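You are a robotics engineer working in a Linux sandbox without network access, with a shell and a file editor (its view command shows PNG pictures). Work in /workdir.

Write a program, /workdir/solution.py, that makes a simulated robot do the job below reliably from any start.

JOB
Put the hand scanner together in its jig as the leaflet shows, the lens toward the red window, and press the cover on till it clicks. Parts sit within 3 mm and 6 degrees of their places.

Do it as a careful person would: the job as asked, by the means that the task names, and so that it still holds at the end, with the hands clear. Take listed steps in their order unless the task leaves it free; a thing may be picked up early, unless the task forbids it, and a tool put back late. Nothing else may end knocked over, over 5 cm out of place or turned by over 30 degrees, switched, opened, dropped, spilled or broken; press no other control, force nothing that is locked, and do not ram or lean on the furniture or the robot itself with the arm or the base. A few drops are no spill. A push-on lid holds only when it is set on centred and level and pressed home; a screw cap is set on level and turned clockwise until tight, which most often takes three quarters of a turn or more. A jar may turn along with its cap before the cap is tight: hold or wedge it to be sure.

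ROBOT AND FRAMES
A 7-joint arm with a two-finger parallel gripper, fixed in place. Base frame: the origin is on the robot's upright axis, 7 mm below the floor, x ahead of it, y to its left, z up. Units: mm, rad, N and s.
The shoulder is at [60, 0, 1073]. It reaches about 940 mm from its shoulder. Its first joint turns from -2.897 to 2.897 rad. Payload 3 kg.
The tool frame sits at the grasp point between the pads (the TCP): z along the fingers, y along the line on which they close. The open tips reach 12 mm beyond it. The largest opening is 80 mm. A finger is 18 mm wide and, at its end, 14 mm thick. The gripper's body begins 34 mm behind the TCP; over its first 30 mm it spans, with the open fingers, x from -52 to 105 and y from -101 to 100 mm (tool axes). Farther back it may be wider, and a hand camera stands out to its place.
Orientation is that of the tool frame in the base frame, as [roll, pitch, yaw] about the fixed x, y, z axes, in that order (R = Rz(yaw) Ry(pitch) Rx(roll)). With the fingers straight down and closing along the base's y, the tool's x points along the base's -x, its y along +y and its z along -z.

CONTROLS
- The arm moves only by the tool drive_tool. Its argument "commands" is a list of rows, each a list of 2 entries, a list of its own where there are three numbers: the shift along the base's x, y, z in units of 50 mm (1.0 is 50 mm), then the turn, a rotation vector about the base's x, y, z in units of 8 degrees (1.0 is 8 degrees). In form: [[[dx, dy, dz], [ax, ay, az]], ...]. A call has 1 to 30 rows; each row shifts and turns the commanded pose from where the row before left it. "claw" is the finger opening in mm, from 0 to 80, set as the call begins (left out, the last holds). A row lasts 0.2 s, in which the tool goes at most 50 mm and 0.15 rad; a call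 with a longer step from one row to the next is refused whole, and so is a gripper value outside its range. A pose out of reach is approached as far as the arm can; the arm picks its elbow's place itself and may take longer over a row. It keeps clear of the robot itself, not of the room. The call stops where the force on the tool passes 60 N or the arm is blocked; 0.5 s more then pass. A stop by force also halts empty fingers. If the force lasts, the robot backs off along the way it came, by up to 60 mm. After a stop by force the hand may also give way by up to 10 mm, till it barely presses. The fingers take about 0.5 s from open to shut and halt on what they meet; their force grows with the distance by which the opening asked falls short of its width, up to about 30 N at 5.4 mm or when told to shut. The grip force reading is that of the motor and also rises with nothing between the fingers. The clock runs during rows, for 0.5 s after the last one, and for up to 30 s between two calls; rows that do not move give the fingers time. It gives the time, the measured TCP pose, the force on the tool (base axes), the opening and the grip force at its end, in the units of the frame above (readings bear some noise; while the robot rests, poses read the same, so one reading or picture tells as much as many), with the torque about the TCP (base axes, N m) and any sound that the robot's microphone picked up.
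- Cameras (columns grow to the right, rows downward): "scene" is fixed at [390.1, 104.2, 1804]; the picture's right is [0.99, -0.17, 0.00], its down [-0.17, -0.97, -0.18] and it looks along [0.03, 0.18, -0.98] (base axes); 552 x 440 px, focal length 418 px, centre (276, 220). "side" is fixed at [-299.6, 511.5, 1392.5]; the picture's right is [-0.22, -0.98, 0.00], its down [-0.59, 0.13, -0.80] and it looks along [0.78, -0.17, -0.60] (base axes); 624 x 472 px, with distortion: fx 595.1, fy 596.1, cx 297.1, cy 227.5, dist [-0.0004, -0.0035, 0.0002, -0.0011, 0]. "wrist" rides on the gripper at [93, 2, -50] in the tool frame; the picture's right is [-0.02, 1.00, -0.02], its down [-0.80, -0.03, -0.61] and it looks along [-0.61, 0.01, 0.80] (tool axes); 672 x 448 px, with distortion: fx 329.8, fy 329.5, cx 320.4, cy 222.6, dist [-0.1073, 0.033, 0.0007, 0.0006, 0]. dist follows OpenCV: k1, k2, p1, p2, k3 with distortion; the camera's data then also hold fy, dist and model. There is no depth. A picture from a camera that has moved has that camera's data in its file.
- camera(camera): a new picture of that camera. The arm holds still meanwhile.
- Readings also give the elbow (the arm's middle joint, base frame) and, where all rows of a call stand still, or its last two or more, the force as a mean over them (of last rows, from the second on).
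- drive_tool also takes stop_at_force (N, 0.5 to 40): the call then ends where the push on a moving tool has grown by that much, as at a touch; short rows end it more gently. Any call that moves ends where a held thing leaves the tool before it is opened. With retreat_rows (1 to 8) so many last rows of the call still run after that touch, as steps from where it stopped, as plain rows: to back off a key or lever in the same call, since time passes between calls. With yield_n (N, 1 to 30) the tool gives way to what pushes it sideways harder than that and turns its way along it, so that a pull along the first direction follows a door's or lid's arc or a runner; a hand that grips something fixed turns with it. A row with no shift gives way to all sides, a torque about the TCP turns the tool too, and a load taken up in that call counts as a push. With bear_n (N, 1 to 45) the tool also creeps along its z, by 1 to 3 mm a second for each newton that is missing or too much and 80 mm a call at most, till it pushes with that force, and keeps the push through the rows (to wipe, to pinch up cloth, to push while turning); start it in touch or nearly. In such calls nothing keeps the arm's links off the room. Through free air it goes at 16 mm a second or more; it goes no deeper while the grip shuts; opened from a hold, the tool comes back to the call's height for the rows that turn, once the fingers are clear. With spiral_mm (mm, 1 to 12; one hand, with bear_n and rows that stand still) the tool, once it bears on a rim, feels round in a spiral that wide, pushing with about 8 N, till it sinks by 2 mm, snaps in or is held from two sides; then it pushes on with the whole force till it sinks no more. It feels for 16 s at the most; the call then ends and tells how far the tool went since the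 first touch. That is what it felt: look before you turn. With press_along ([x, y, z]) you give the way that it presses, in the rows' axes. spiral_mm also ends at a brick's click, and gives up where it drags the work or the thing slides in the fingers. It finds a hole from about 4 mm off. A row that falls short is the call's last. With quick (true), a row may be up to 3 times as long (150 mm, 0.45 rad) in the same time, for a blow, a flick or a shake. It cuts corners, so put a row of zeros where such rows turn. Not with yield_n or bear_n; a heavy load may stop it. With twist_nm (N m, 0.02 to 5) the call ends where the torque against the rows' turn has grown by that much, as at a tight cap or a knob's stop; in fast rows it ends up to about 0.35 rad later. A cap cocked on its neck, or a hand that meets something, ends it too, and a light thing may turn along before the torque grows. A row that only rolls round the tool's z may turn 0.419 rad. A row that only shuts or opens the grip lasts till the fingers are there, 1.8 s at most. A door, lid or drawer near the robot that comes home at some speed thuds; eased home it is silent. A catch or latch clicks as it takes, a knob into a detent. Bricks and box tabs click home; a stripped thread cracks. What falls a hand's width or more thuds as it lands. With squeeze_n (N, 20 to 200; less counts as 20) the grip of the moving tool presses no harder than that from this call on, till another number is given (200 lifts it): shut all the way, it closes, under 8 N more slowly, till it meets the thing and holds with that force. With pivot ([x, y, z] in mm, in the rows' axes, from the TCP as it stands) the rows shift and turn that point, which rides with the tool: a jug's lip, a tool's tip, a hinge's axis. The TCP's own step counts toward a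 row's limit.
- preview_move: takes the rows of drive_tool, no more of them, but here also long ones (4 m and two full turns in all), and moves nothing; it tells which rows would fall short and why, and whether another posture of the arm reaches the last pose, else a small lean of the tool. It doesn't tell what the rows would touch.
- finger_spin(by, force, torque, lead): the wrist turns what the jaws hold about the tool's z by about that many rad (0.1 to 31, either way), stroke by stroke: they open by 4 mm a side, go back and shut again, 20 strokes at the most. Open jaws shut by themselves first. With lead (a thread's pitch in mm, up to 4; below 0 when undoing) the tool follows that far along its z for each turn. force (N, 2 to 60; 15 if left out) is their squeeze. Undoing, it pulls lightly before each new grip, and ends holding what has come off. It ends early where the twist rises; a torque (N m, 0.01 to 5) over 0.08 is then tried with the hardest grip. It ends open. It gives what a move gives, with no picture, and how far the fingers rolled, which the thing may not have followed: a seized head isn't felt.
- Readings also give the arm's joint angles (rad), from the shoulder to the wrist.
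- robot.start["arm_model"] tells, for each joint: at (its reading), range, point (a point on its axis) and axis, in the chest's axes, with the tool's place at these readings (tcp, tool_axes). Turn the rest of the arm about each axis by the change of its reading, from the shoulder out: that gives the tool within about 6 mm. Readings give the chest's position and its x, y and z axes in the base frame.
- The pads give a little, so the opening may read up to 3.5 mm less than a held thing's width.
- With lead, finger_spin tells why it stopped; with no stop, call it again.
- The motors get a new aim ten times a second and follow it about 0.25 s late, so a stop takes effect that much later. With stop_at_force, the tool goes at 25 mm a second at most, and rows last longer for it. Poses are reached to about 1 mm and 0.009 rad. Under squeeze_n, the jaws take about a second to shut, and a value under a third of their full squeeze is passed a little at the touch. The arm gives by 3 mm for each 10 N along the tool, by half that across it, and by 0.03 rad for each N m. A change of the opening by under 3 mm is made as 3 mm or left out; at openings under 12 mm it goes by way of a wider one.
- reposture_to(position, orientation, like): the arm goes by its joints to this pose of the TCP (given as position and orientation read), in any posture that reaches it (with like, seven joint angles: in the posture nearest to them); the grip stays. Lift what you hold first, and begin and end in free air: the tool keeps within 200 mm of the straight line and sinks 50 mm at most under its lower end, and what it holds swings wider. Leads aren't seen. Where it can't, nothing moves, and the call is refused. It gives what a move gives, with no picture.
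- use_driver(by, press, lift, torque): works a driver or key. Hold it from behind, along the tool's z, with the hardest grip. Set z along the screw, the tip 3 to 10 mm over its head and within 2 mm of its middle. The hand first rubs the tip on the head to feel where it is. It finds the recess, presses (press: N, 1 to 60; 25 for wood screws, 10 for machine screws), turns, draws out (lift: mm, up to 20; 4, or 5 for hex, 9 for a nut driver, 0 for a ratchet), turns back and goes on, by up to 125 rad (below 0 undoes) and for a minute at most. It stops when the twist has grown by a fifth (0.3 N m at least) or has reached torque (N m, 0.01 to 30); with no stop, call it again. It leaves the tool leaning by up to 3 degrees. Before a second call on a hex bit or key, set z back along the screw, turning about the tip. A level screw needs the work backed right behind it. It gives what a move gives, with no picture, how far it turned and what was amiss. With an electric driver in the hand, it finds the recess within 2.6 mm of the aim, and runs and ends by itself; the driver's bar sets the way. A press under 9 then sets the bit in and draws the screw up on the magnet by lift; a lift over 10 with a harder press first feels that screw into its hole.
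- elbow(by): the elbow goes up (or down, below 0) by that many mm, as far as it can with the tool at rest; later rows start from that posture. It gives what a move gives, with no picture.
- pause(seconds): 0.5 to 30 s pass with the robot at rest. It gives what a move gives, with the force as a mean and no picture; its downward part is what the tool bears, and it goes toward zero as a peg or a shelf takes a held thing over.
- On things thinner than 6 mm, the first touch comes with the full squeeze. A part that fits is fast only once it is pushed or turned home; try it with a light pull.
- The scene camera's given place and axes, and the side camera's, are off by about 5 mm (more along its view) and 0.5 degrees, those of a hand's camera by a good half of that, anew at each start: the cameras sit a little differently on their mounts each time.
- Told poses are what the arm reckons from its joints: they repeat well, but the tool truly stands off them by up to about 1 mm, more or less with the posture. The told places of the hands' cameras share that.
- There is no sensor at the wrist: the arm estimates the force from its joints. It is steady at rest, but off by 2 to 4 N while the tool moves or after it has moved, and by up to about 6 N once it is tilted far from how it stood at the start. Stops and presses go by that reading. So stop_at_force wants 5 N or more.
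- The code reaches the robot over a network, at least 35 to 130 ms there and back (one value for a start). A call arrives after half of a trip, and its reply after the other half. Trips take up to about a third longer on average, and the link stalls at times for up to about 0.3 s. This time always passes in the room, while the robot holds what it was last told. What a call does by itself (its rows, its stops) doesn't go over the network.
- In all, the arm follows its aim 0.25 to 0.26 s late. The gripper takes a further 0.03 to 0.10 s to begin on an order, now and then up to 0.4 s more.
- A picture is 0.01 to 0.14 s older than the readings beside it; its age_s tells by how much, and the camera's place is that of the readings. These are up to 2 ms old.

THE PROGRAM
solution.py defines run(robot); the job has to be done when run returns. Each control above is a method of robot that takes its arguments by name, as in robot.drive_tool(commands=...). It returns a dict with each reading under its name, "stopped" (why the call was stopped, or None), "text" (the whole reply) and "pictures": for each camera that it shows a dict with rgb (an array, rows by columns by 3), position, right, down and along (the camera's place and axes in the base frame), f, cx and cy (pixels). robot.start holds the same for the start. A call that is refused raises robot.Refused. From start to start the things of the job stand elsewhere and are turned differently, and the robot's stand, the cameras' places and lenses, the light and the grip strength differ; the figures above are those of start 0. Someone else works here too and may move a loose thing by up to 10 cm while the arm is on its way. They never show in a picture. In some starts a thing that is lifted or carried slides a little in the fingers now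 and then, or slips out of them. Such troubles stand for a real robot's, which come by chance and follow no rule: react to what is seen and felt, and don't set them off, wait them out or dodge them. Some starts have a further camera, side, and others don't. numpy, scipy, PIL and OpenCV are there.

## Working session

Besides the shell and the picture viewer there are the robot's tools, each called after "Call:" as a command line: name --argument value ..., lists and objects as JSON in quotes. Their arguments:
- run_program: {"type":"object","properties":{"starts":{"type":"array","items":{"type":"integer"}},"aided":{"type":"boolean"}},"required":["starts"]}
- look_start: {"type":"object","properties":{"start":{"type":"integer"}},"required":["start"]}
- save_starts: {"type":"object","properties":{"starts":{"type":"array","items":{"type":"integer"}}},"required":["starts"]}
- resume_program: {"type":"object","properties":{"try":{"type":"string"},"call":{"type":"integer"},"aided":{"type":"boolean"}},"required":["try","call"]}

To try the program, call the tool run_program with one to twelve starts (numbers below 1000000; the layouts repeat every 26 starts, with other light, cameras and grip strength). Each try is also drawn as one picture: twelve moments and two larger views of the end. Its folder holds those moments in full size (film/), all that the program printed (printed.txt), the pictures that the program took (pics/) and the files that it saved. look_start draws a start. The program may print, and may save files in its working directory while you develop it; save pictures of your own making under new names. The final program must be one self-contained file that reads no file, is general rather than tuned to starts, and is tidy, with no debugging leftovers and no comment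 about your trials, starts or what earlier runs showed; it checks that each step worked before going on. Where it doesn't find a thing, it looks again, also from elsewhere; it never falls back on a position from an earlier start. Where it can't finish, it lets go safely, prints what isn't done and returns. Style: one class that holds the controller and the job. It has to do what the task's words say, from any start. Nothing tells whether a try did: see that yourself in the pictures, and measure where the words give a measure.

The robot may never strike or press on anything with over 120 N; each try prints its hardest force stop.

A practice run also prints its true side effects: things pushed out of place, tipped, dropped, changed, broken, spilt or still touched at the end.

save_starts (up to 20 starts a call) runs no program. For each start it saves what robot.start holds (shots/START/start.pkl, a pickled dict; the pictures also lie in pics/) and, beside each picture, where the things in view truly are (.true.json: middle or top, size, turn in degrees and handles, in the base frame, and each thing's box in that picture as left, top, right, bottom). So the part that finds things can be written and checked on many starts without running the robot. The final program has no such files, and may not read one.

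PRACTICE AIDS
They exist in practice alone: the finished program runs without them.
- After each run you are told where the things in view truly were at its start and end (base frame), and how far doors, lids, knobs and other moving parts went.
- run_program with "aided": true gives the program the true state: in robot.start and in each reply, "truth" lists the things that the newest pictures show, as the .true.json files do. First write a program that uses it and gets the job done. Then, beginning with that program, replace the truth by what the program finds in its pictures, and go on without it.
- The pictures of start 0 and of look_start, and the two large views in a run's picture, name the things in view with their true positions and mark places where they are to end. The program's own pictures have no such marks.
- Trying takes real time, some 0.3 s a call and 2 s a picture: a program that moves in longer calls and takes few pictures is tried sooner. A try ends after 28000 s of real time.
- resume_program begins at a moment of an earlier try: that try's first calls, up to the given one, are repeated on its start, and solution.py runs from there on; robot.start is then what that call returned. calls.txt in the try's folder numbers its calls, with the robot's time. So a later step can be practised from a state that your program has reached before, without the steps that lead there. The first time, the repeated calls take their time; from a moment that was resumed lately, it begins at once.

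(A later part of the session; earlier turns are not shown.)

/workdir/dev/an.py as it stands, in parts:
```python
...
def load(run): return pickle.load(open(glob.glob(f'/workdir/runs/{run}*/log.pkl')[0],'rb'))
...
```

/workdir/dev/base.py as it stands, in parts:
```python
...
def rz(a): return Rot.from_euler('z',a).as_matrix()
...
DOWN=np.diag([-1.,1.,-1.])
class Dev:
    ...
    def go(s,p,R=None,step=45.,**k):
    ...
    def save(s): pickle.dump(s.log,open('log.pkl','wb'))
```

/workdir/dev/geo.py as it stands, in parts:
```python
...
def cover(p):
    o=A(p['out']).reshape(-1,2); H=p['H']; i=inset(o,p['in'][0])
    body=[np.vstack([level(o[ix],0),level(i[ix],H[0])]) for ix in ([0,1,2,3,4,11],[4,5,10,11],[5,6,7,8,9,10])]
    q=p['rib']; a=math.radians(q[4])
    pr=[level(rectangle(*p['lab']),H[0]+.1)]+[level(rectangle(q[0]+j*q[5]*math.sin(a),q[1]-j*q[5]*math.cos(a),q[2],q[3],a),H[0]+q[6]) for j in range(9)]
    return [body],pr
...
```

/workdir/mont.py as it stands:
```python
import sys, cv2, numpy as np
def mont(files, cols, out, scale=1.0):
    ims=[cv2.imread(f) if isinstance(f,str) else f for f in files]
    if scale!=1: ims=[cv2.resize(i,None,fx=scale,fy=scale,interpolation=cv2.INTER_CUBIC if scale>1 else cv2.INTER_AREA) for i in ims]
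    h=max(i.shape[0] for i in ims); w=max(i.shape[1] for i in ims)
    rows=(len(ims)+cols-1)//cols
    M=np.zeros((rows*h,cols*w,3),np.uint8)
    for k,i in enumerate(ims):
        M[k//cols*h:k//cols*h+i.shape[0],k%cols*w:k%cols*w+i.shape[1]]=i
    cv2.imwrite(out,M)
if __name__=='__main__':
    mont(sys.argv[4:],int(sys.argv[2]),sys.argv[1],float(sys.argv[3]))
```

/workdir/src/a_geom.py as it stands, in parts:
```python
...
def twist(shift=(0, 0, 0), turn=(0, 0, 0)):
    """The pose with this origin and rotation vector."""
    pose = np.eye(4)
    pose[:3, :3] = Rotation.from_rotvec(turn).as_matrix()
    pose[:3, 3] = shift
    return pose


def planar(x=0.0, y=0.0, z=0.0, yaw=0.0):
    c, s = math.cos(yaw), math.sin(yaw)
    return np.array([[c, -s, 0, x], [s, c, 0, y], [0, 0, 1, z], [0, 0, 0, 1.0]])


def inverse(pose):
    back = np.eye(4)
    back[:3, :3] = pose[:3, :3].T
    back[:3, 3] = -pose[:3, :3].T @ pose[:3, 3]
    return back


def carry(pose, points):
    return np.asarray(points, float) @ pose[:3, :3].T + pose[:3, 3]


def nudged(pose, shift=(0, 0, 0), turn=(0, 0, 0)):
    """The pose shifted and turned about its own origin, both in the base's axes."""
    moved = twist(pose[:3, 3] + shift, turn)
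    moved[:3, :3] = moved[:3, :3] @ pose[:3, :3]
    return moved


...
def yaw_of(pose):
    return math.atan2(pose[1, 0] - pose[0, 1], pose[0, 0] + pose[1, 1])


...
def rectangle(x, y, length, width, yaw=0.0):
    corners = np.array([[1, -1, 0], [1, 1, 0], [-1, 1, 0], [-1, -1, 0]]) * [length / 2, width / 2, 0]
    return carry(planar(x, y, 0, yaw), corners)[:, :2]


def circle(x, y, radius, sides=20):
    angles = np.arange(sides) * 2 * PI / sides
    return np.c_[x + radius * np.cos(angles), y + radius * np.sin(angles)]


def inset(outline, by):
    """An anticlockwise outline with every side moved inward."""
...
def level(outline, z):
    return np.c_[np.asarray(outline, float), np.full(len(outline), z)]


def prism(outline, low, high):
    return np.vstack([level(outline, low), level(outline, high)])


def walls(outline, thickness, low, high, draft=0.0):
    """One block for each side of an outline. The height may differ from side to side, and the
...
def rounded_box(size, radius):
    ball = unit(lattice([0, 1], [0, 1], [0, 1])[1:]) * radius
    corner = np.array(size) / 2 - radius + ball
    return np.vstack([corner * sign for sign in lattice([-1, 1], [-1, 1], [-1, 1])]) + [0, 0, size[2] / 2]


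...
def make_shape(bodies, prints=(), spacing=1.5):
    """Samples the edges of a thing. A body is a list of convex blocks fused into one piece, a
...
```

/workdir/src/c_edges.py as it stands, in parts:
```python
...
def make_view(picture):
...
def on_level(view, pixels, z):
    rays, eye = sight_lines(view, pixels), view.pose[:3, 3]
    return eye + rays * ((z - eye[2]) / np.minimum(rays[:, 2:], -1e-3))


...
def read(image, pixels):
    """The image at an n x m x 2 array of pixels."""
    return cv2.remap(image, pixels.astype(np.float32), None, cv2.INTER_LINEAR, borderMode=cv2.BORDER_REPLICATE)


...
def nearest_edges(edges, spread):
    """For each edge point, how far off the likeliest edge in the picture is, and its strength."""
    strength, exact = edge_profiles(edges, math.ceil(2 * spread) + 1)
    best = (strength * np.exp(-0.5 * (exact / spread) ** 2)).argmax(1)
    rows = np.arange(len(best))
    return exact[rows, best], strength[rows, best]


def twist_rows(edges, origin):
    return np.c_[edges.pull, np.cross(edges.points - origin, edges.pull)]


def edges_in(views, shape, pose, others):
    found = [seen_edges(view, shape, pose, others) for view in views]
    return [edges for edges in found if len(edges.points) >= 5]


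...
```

View /workdir/v/a.png

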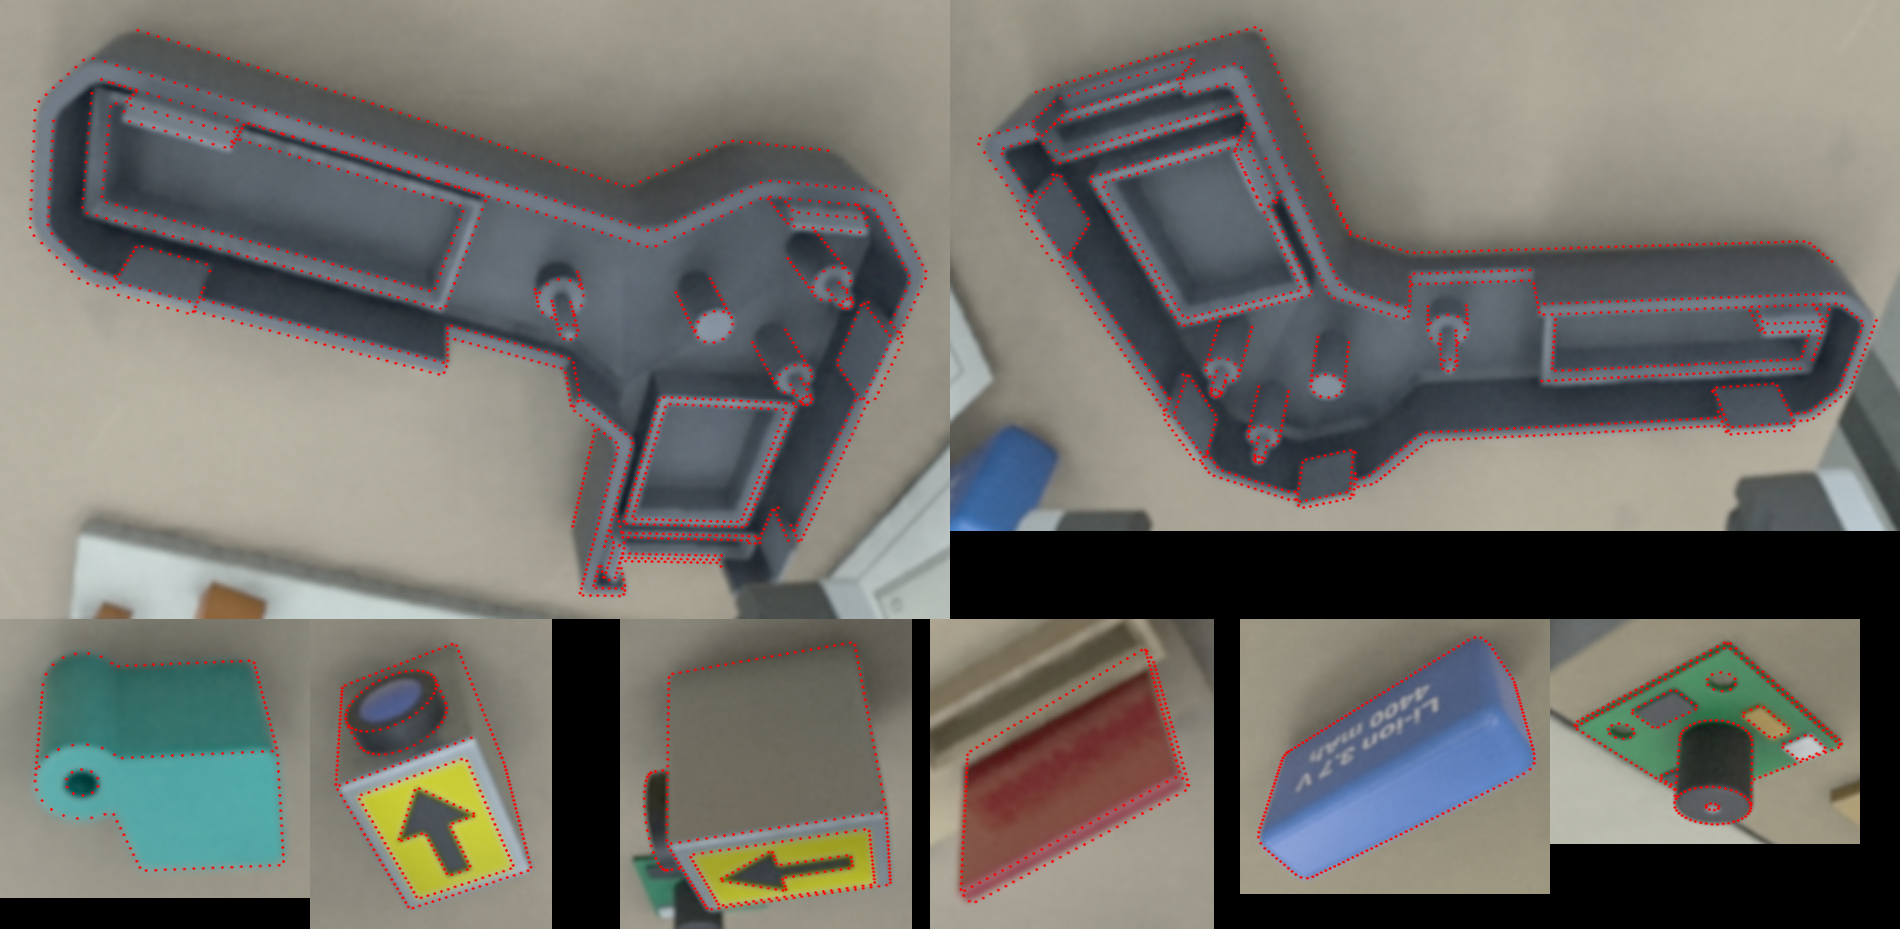

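```bash
cd /workdir/dev; python3 - <<'E'
import json
P=json.load(open('params.json')); P['shell']['bp'][4:6]=[2.1,13.]; json.dump(P,open('params.json','w'))
E
python3 g2.py 1.2 1.2 1 1 1 | grep -E "^shell" | cut -c150-520
python3 - <<'E'
from an import *
for r in ('005','007'):
    L=load(r); print([L[i]['rgb'][425:440,75:100].mean((0,1)).round().tolist() for i in range(0,28,4)])
E
cd ../src; cat > b_draw.py <<'E'
# ---------------------------------------------------------------------------------- drawings
# At size 1, each standing on z = 0. The jig, the shell and the cover share their axes: x toward
# the window, y from the handle to the head.

OUTLINE = np.array([(68.5, 34.6), (68.5, 92.5), (-38.8, 92.5), (-56.2, 75.3), (-56.2, 49.9), (-43.4, 30.0),
                    (-69.1, -75.4), (-60.0, -86.0), (-34.8, -92.2), (-24.1, -83.9), (2.1, 21.1), (12.3, 34.4)])
HANDLE_YAW = math.radians(-13.8)
PLATE_TOP = 8.0
POSTS = [(69.4, 43.8, 14.3, 0), (69.4, 81.5, 14.3, 0), (57.6, 92.75, 12.8, 90), (-25.8, 92.75, 16.1, 90),
         (-57.5, 61.6, 15.3, 180), (-66.8, -61.5, 18.3, 166.3), (-48.0, -91.0, 15.8, 256.3),
         (-20.1, -72.6, 17.5, -13.9)]
SMALL = ('module', 'window', 'board', 'battery', 'trigger')
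ORDER = ('shell', *SMALL, 'cover')


def jig_drawing():
    section = [(0, PLATE_TOP), (9.6, PLATE_TOP), (9.6, 23.7), (3.2, 23.7), (0, 18.8)]
    posts = [[carry(planar(x, y, 0, math.radians(facing)),
                    [(out, end * length / 2, z) for out, z in section for end in (-1, 1)])]
             for x, y, length, facing in POSTS]
    screws = [level(circle(x, y, 4.5, 12), PLATE_TOP + 0.3) for x, y in ((-74.7, 100.7), (71.6, -2.4), (71.4, -95.1))]
    return [[prism(rectangle(-0.4, 0.2, 169.3, 216.4), 0.8, PLATE_TOP)], *posts], screws


def shell_drawing():
    rim = np.insert(OUTLINE, [1, 1, 10], [(68.5, 47.3), (68.5, 79.7), (-5.45, -9.17)], 0)
    heights = np.full(len(rim), 25.8)
    heights[[1, 12]] = 13.1, 10.9
    body = walls(rim, 3.3, 1.0, heights, draft=1.1)
    body += [prism(inset(OUTLINE, 3.8)[piece], 1.0, 3.0)
             for piece in ([0, 1, 2, 3, 4, 11], [4, 5, 10, 11], [5, 6, 7, 8, 9, 10])]
    body += walls(rectangle(27.7, 63.5, 44.8, 36.1), 2.1, 3.0, 15.3)
    body += walls(rectangle(60.0, 63.5, 10.4, 47.8), 1.8, 3.0, 14.3)
    body += walls(rectangle(-38.0, -44.6, 28.9, 79.5, HANDLE_YAW), 2.1, 3.0, 13.3)
    for x, y, radius, top, pin, tip in ((-32.5, 74.3, 4.4, 21.6, 1.4, 30.0), (-6.7, 74.3, 4.4, 21.6, 1.4, 30.0),
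                                        (-18.4, 17.1, 5.4, 11.7, 2.0, 25.4)):
        body += [prism(circle(x, y, radius, 12), 3.0, top), prism(circle(x, y, pin, 8), top, tip)]
    body.append(prism(circle(-19.6, 50.6, 4.4, 12), 3.0, 21.6))
    tabs = [[prism(rectangle(x, y, length, 2.9, math.radians(facing)), 16.9, 32.2)]
            for x, y, length, facing in ((-17.5, 87.75, 17.4, 0), (47.2, 87.75, 13.4, 0), (47.2, 39.3, 13.4, 0),
                                         (-51.4, 62.5, 15.8, 90), (-60.0, -59.1, 18.5, 76.3),
                                         (-25.1, -67.7, 15.4, 76.0))]
    return [body, *tabs], []


def cover_drawing():
    body = [np.vstack([level(OUTLINE[piece], 1.0), level(inset(OUTLINE, 1.2)[piece], 24.8)])
            for piece in ([0, 1, 2, 3, 4, 11], [4, 5, 10, 11], [5, 6, 7, 8, 9, 10])]
    ribs = [carry(planar(-28.7, -7.0, 0, HANDLE_YAW), level(rectangle(0, -8.6 * i, 28.1, 3.6), 26.1))
            for i in range(9)]
    return [body], [level(rectangle(19.5, 65.0, 47.7, 13.2), 24.9), *ribs]


def module_drawing():
    lens = prism(circle(0, 25.1, 9.5), 17.95, 23.6)[:, [2, 0, 1]]
    arrow = [(-11.4, -2.5), (1.5, -2.5), (1.5, -8.2), (12.5, 0), (1.5, 8.2), (1.5, 2.5), (-11.4, 2.5)]
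    return ([[prism(rectangle(0, 0, 35.9, 27.3), 0.6, 38.4)], [lens]],
            [level(rectangle(0, 0, 29.9, 21.3), 39.2), level(arrow, 39.2)])


def board_drawing():
    chips = [(0, 12.9, 11.2, 6.9), (-13.4, -9.6, 7.9, 11.1), (13.0, -1.7, 4.7, 9.8), (14.1, -12.9, 6.7, 6.7)]
    return ([[prism(rectangle(0, 0, 39.1, 36.7), 0.5, 2.2)], [prism(circle(0, -2.2, 7.3), 2.2, 17.1)]],
            [level(circle(x, 11.8, 2.7, 10), 2.2) for x in (-12.9, 12.9)]
            + [level(rectangle(*chip), 3.3) for chip in chips] + [level(circle(0, -2.2, 1.4, 8), 17.2)])


def trigger_drawing():
    blade = [(0.9, 4.2), (28.6, 4.7), (31.5, -18.0), (8.6, -18.1)]
    return [[prism(circle(0, 0, 7.0), 0.6, 26.8), prism(blade, 0.6, 26.8)]], [level(circle(0, 0, 2.5, 10), 26.8)]


def make_shapes(size):
    drawings = {'jig': jig_drawing(), 'shell': shell_drawing(), 'cover': cover_drawing(),
                'module': module_drawing(), 'board': board_drawing(), 'trigger': trigger_drawing(),
                'battery': ([[rounded_box((20.3, 70.4, 39.0), 3.4) + [0, 0, 0.5]]], []),
                'window': ([[prism(rectangle(0, 0, 3.0, 40.5), 0.2, 40.7)]], [])}
    return {name: make_shape([[size * block for block in body] for body in bodies],
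                             [size * line for line in prints], 1.5 if name in SMALL else 2.2)
            for name, (bodies, prints) in drawings.items()}


FINGER = make_shape([[prism(rectangle(0, 7, 23, 19), -11, 14),
                      np.vstack([level(rectangle(0, 9, 24, 18), -10), level(rectangle(0, 17, 30, 30), -45)])]])


E
cat > d_find.py <<'E'
# ----------------------------------------------------------------------------------- finding

def guess_jig(view, bench):
    """Looks for the pattern of the jig's orange posts. Gives a score, the pose and the size."""
    logs = np.log(view.image + 6)
    warmth = logs[..., 0] - logs[..., 2]
    span = int(45 * view.lens[0, 0] / (view.pose[2, 3] - bench)) | 1
    warmth = cv2.morphologyEx(warmth, cv2.MORPH_TOPHAT, np.ones((span, span), np.uint8))
    labels, count = ndimage.label((warmth > 0.6) & (logs[..., 0] > logs[..., 1] + 0.1))
    index = np.arange(1, count + 1)
    index = index[ndimage.sum_labels(labels > 0, labels, index) > (span / 7) ** 2]
    best = (0.0, None, None)
    if len(index) < 4:
        return best
    middles = np.array(ndimage.center_of_mass(labels > 0, labels, index))[:, ::-1]
    spots = on_level(view, middles, bench + 16) @ [1, 1j, 0]
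    pattern = np.array([complex(x, y) + 4.8 * np.exp(1j * math.radians(facing)) for x, y, _, facing in POSTS])
    for a, b in itertools.combinations(range(len(pattern)), 2):
        turns = (spots[None] - spots[:, None]) / (pattern[b] - pattern[a])
        first, second = np.nonzero((np.abs(turns) > 0.76) & (np.abs(turns) < 1.12))
        if abs(pattern[b] - pattern[a]) < 80 or not len(first):
            continue
        turns = turns[first, second]
        origins = spots[first] - turns * pattern[a]
        misses = np.abs((origins[:, None] + turns[:, None] * pattern)[..., None] - spots).min(2)
        scores = np.exp(-0.5 * (misses / 5) ** 2).sum(1)
        top = scores.argmax()
        if scores[top] > best[0]:
            best = (scores[top], planar(origins[top].real, origins[top].imag, bench, np.angle(turns[top])),
                    abs(turns[top]))
    return best


def calibrate(views, pose, size):
    """Fits the jig in several wrist pictures at once, together with its size and with how the
    camera truly sits on its bracket. Gives these three and the share of edges that match."""
    bodies, prints = jig_drawing()
    slack = np.array([30, 30, 30, 0.3, 0.1] + [3] * 3 + [0.005] * 3)
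    mount, match = np.zeros(6), 0.0
    for spread in (8, 8, 6, 6, 4, 4, 3, 2, 1.5, 1.2, 1, 1):
        shape = make_shape([[size * block for block in body] for body in bodies], [size * line for line in prints], 2.2)
        normal, drive = np.diag(1 / slack ** 2), np.r_[np.zeros(5), -mount] / slack ** 2
        hits, total = 0.0, 1.0
        for edges in edges_in(views, shape, pose, ()):
            offset, strength = nearest_edges(edges, spread)
            trust = edges.weight * strength / (1 + (offset / spread) ** 2) ** 2
            camera = -twist_rows(edges, edges.view.pose[:3, 3]) @ np.kron(np.eye(2), edges.view.pose[:3, :3])
            rows = np.c_[twist_rows(edges, pose[:3, 3])[:, [0, 1, 2, 5]],
                         (edges.pull * (edges.points - pose[:3, 3])).sum(1) / size, camera]
            normal += (rows.T * trust) @ rows
            drive += rows.T @ (trust * offset)
            hits += (edges.weight * strength * np.exp(-0.5 * offset ** 2)).sum()
            total += edges.weight.sum()
        step = np.linalg.solve(normal, drive)
        pose, mount = nudged(pose, step[:3], (0, 0, step[3])), mount + step[5:]
        size = float(np.clip(size + step[4], 0.7, 1.2))
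        for view in views:
            view.pose = view.told @ twist(mount[:3], mount[3:])
    return pose, size, twist(mount[:3], mount[3:]), match


E
cd ../dev; cat > t1.py <<'E'
import pickle,json,time
exec(''.join(open('/workdir/src/'+f).read() for f in ('a_geom.py','b_draw.py','c_edges.py','d_find.py')))
for s in range(26):
    d=pickle.load(open(f'/workdir/shots/{s}/start.pkl','rb')); o=[]
    for c,p in d['pictures'].items():
        sc,T,k=guess_jig(make_view(p),740)
        o.append(f'{sc:.1f} {T[0,3]:4.0f} {T[1,3]:4.0f} {math.degrees(yaw_of(T)):4.0f} {k:.2f}' if T is not None else '-'*23)
    print(f'{s:2d}',' | '.join(o))
E
time python3 t1.py
```

```text
1, 21.1, 12.3, 34.4], 'notch': [47.3, 79.7, 31.2], 'H': [24.8, 12.1, 10.0], 't': [3.3], 'floor': [1.2], 'mp': [27.7, 63.5, 44.8, 36.1, 2.1, 14.3], 'wp': [59.9, 63.5, 10.4, 47.8, 1.8, 13.3], 'bp': [-38.0, -44.5, 27.5, 78.1, 1.6, 14.4, -13.7], 'posts': [-19.6, 13.0, 74.3, 50.6, 4.4, 20.7, 1.4, 29.0], 'piv': [-18.4, 17.1, 5.4, 10.8, 2.2, 24.4], 'tabs': [-17.5, 87.6, 17.4,
[[128.0, 146.0, 153.0], [78.0, 85.0, 82.0], [94.0, 108.0, 110.0], [89.0, 98.0, 102.0], [121.0, 138.0, 146.0], [99.0, 112.0, 117.0], [112.0, 127.0, 133.0]]
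[[153.0, 161.0, 167.0], [93.0, 95.0, 93.0], [123.0, 129.0, 131.0], [91.0, 94.0, 94.0], [127.0, 127.0, 117.0], [138.0, 141.0, 136.0], [147.0, 151.0, 152.0]]
 0 2.7 -149  676  -99 1.01 | 8.0  527  430  -43 0.88 | 7.8  537  429  -43 0.89
 1 7.9  364  488  -41 0.99 | 2.0  487  360   53 1.08 | 7.9  360  494  -41 1.01
 2 7.9  481  344  -59 0.92 | 7.9  485  354  -58 0.92 | 6.0  487  356  -58 0.93
 3 7.8  506  468  -46 0.93 | 2.0  749  274  172 0.90 | 7.9  513  461  -46 0.94
 4 7.9  455  432  -54 0.88 | 3.4  458  451  -54 0.88 | 7.9  460  442  -53 0.88
 5 2.9 -147  814  -61 0.80 | 6.0  319  523  -37 0.98 | 6.1  316  525  -37 0.97
 6 8.0  418  514  -32 0.90 | 7.7  433  515  -32 0.94 | 6.1  425  515  -32 0.91
 7 7.9  402  303  -53 0.92 | 5.9  402  303  -54 0.91 | 7.8  416  302  -54 0.95
 8 7.9  488  451  -48 0.89 | 4.0  491  449  -47 0.91 | 7.8  499  442  -48 0.91
 9 7.9  357  548  -36 0.92 | 2.0  435  451   40 0.76 | 5.8  348  561  -36 0.94
10 5.0  499  412  -43 0.98 | 8.0  497  423  -42 0.99 | 5.9  492  430  -42 1.00
11 6.9  447  356  -41 0.96 | 8.0  450  351  -41 0.94 | 7.8  462  362  -41 0.99
12 3.9  446  444  -48 0.93 | 5.0  429  453  -48 0.92 | 7.8  439  457  -48 0.93
13 6.7  387  561  -31 0.90 | ----------------------- | 5.9  391  563  -29 0.90
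14 7.9  450  373  -59 0.88 | ----------------------- | 7.9  464  384  -59 0.90
15 7.9  489  348  -49 0.86 | 7.9  476  356  -49 0.85 | 5.1  489  345  -50 0.87
16 3.0 -300  547 -156 0.99 | 4.0  299  372  -36 0.87 | 7.9  296  383  -36 0.89
17 7.9  621  418  -49 0.88 | 7.7  614  409  -49 0.87 | 6.1  617  394  -49 0.86
18 7.8  549  512  -54 0.99 | 7.8  552  519  -54 1.03 | 6.0  539  516  -54 0.99
19 3.0  381  417  -60 0.96 | 7.9  373  418  -60 0.95 | 6.0  386  417  -60 0.98
20 8.0  576  482  -43 0.93 | 7.9  561  479  -44 0.90 | 6.1  577  473  -43 0.92
21 7.9  647  228  -50 0.99 | 4.8  637  212  -49 0.98 | 5.9  645  218  -49 0.99
22 7.9  496  436  -40 1.00 | ----------------------- | 7.7  497  442  -40 1.01
23 7.9  463  370  -54 0.89 | 7.9  462  367  -54 0.88 | 6.0  469  372  -53 0.89
24 8.0  404  414  -43 0.87 | ----------------------- | 7.8  411  409  -43 0.89
25 2.4 -112  770 -165 0.76 | 7.9  438  481  -49 0.90 | 7.8  437  489  -49 0.94
real	0m1.806s
user	0m1.652s
sys	0m0.314s
```

```bash
cd /workdir; sed -i 's/walls(rectangle(-38.0, -44.6, 28.9, 79.5, HANDLE_YAW), 2.1, 3.0, 13.3)/walls(rectangle(-38.0, -44.5, 27.5, 78.1, HANDLE_YAW), 1.7, 3.0, 15.3)/' src/b_draw.py
cat > dev/e4.py <<'E'
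def run(robot):
    s=Dev(robot)
    try:
        sc,T,k=max((guess_jig(make_view(p),740) for p in robot.start['pictures'].values()),key=lambda g:g[0])
        h=yaw_of(T)+PI/2
        s.go(carry(T,(0,-120,330)),rz(h)@DOWN)
        for x in (-300,300,0): s.view(carry(T,(x,60,0)),400,h,0.5,'survey')
        for dh,t,d in ((0,0.2,240),(0,.95,220),(-1.3,0.65,210),(0,.65,210),(1.3,0.65,210),(2.6,0.65,210)):
            s.view(carry(T,(0,0,8)),d,h+dh,t,'jig')
        s.view(carry(T,(0,0,8)),260,h+1.3,.65,'x')
        for n in sorted(ORDER,key=lambda n:carry(inverse(T),s.truth[n]['centre'])[0]):
            c=np.array(s.truth[n]['centre']); q=carry(inverse(T),c); az=math.atan2(c[1],c[0]-60)
            s.go(carry(T,(carry(inverse(T),s.cp)[0],-20,170))); s.go(carry(T,(q[0],-20,170)),rz(h)@DOWN)
            far=math.hypot(c[0]-60,c[1])>730
            s.view(c,250 if n in ('shell','cover') else 200,az if far else h,0.95 if far else .65,n)
        s.go(carry(T,(carry(inverse(T),s.cp)[0],-20,170)))
    finally: s.save()
E
cat src/[a-d]_*.py dev/base.py dev/e4.py > solution.py
```

```text
(no output)
```

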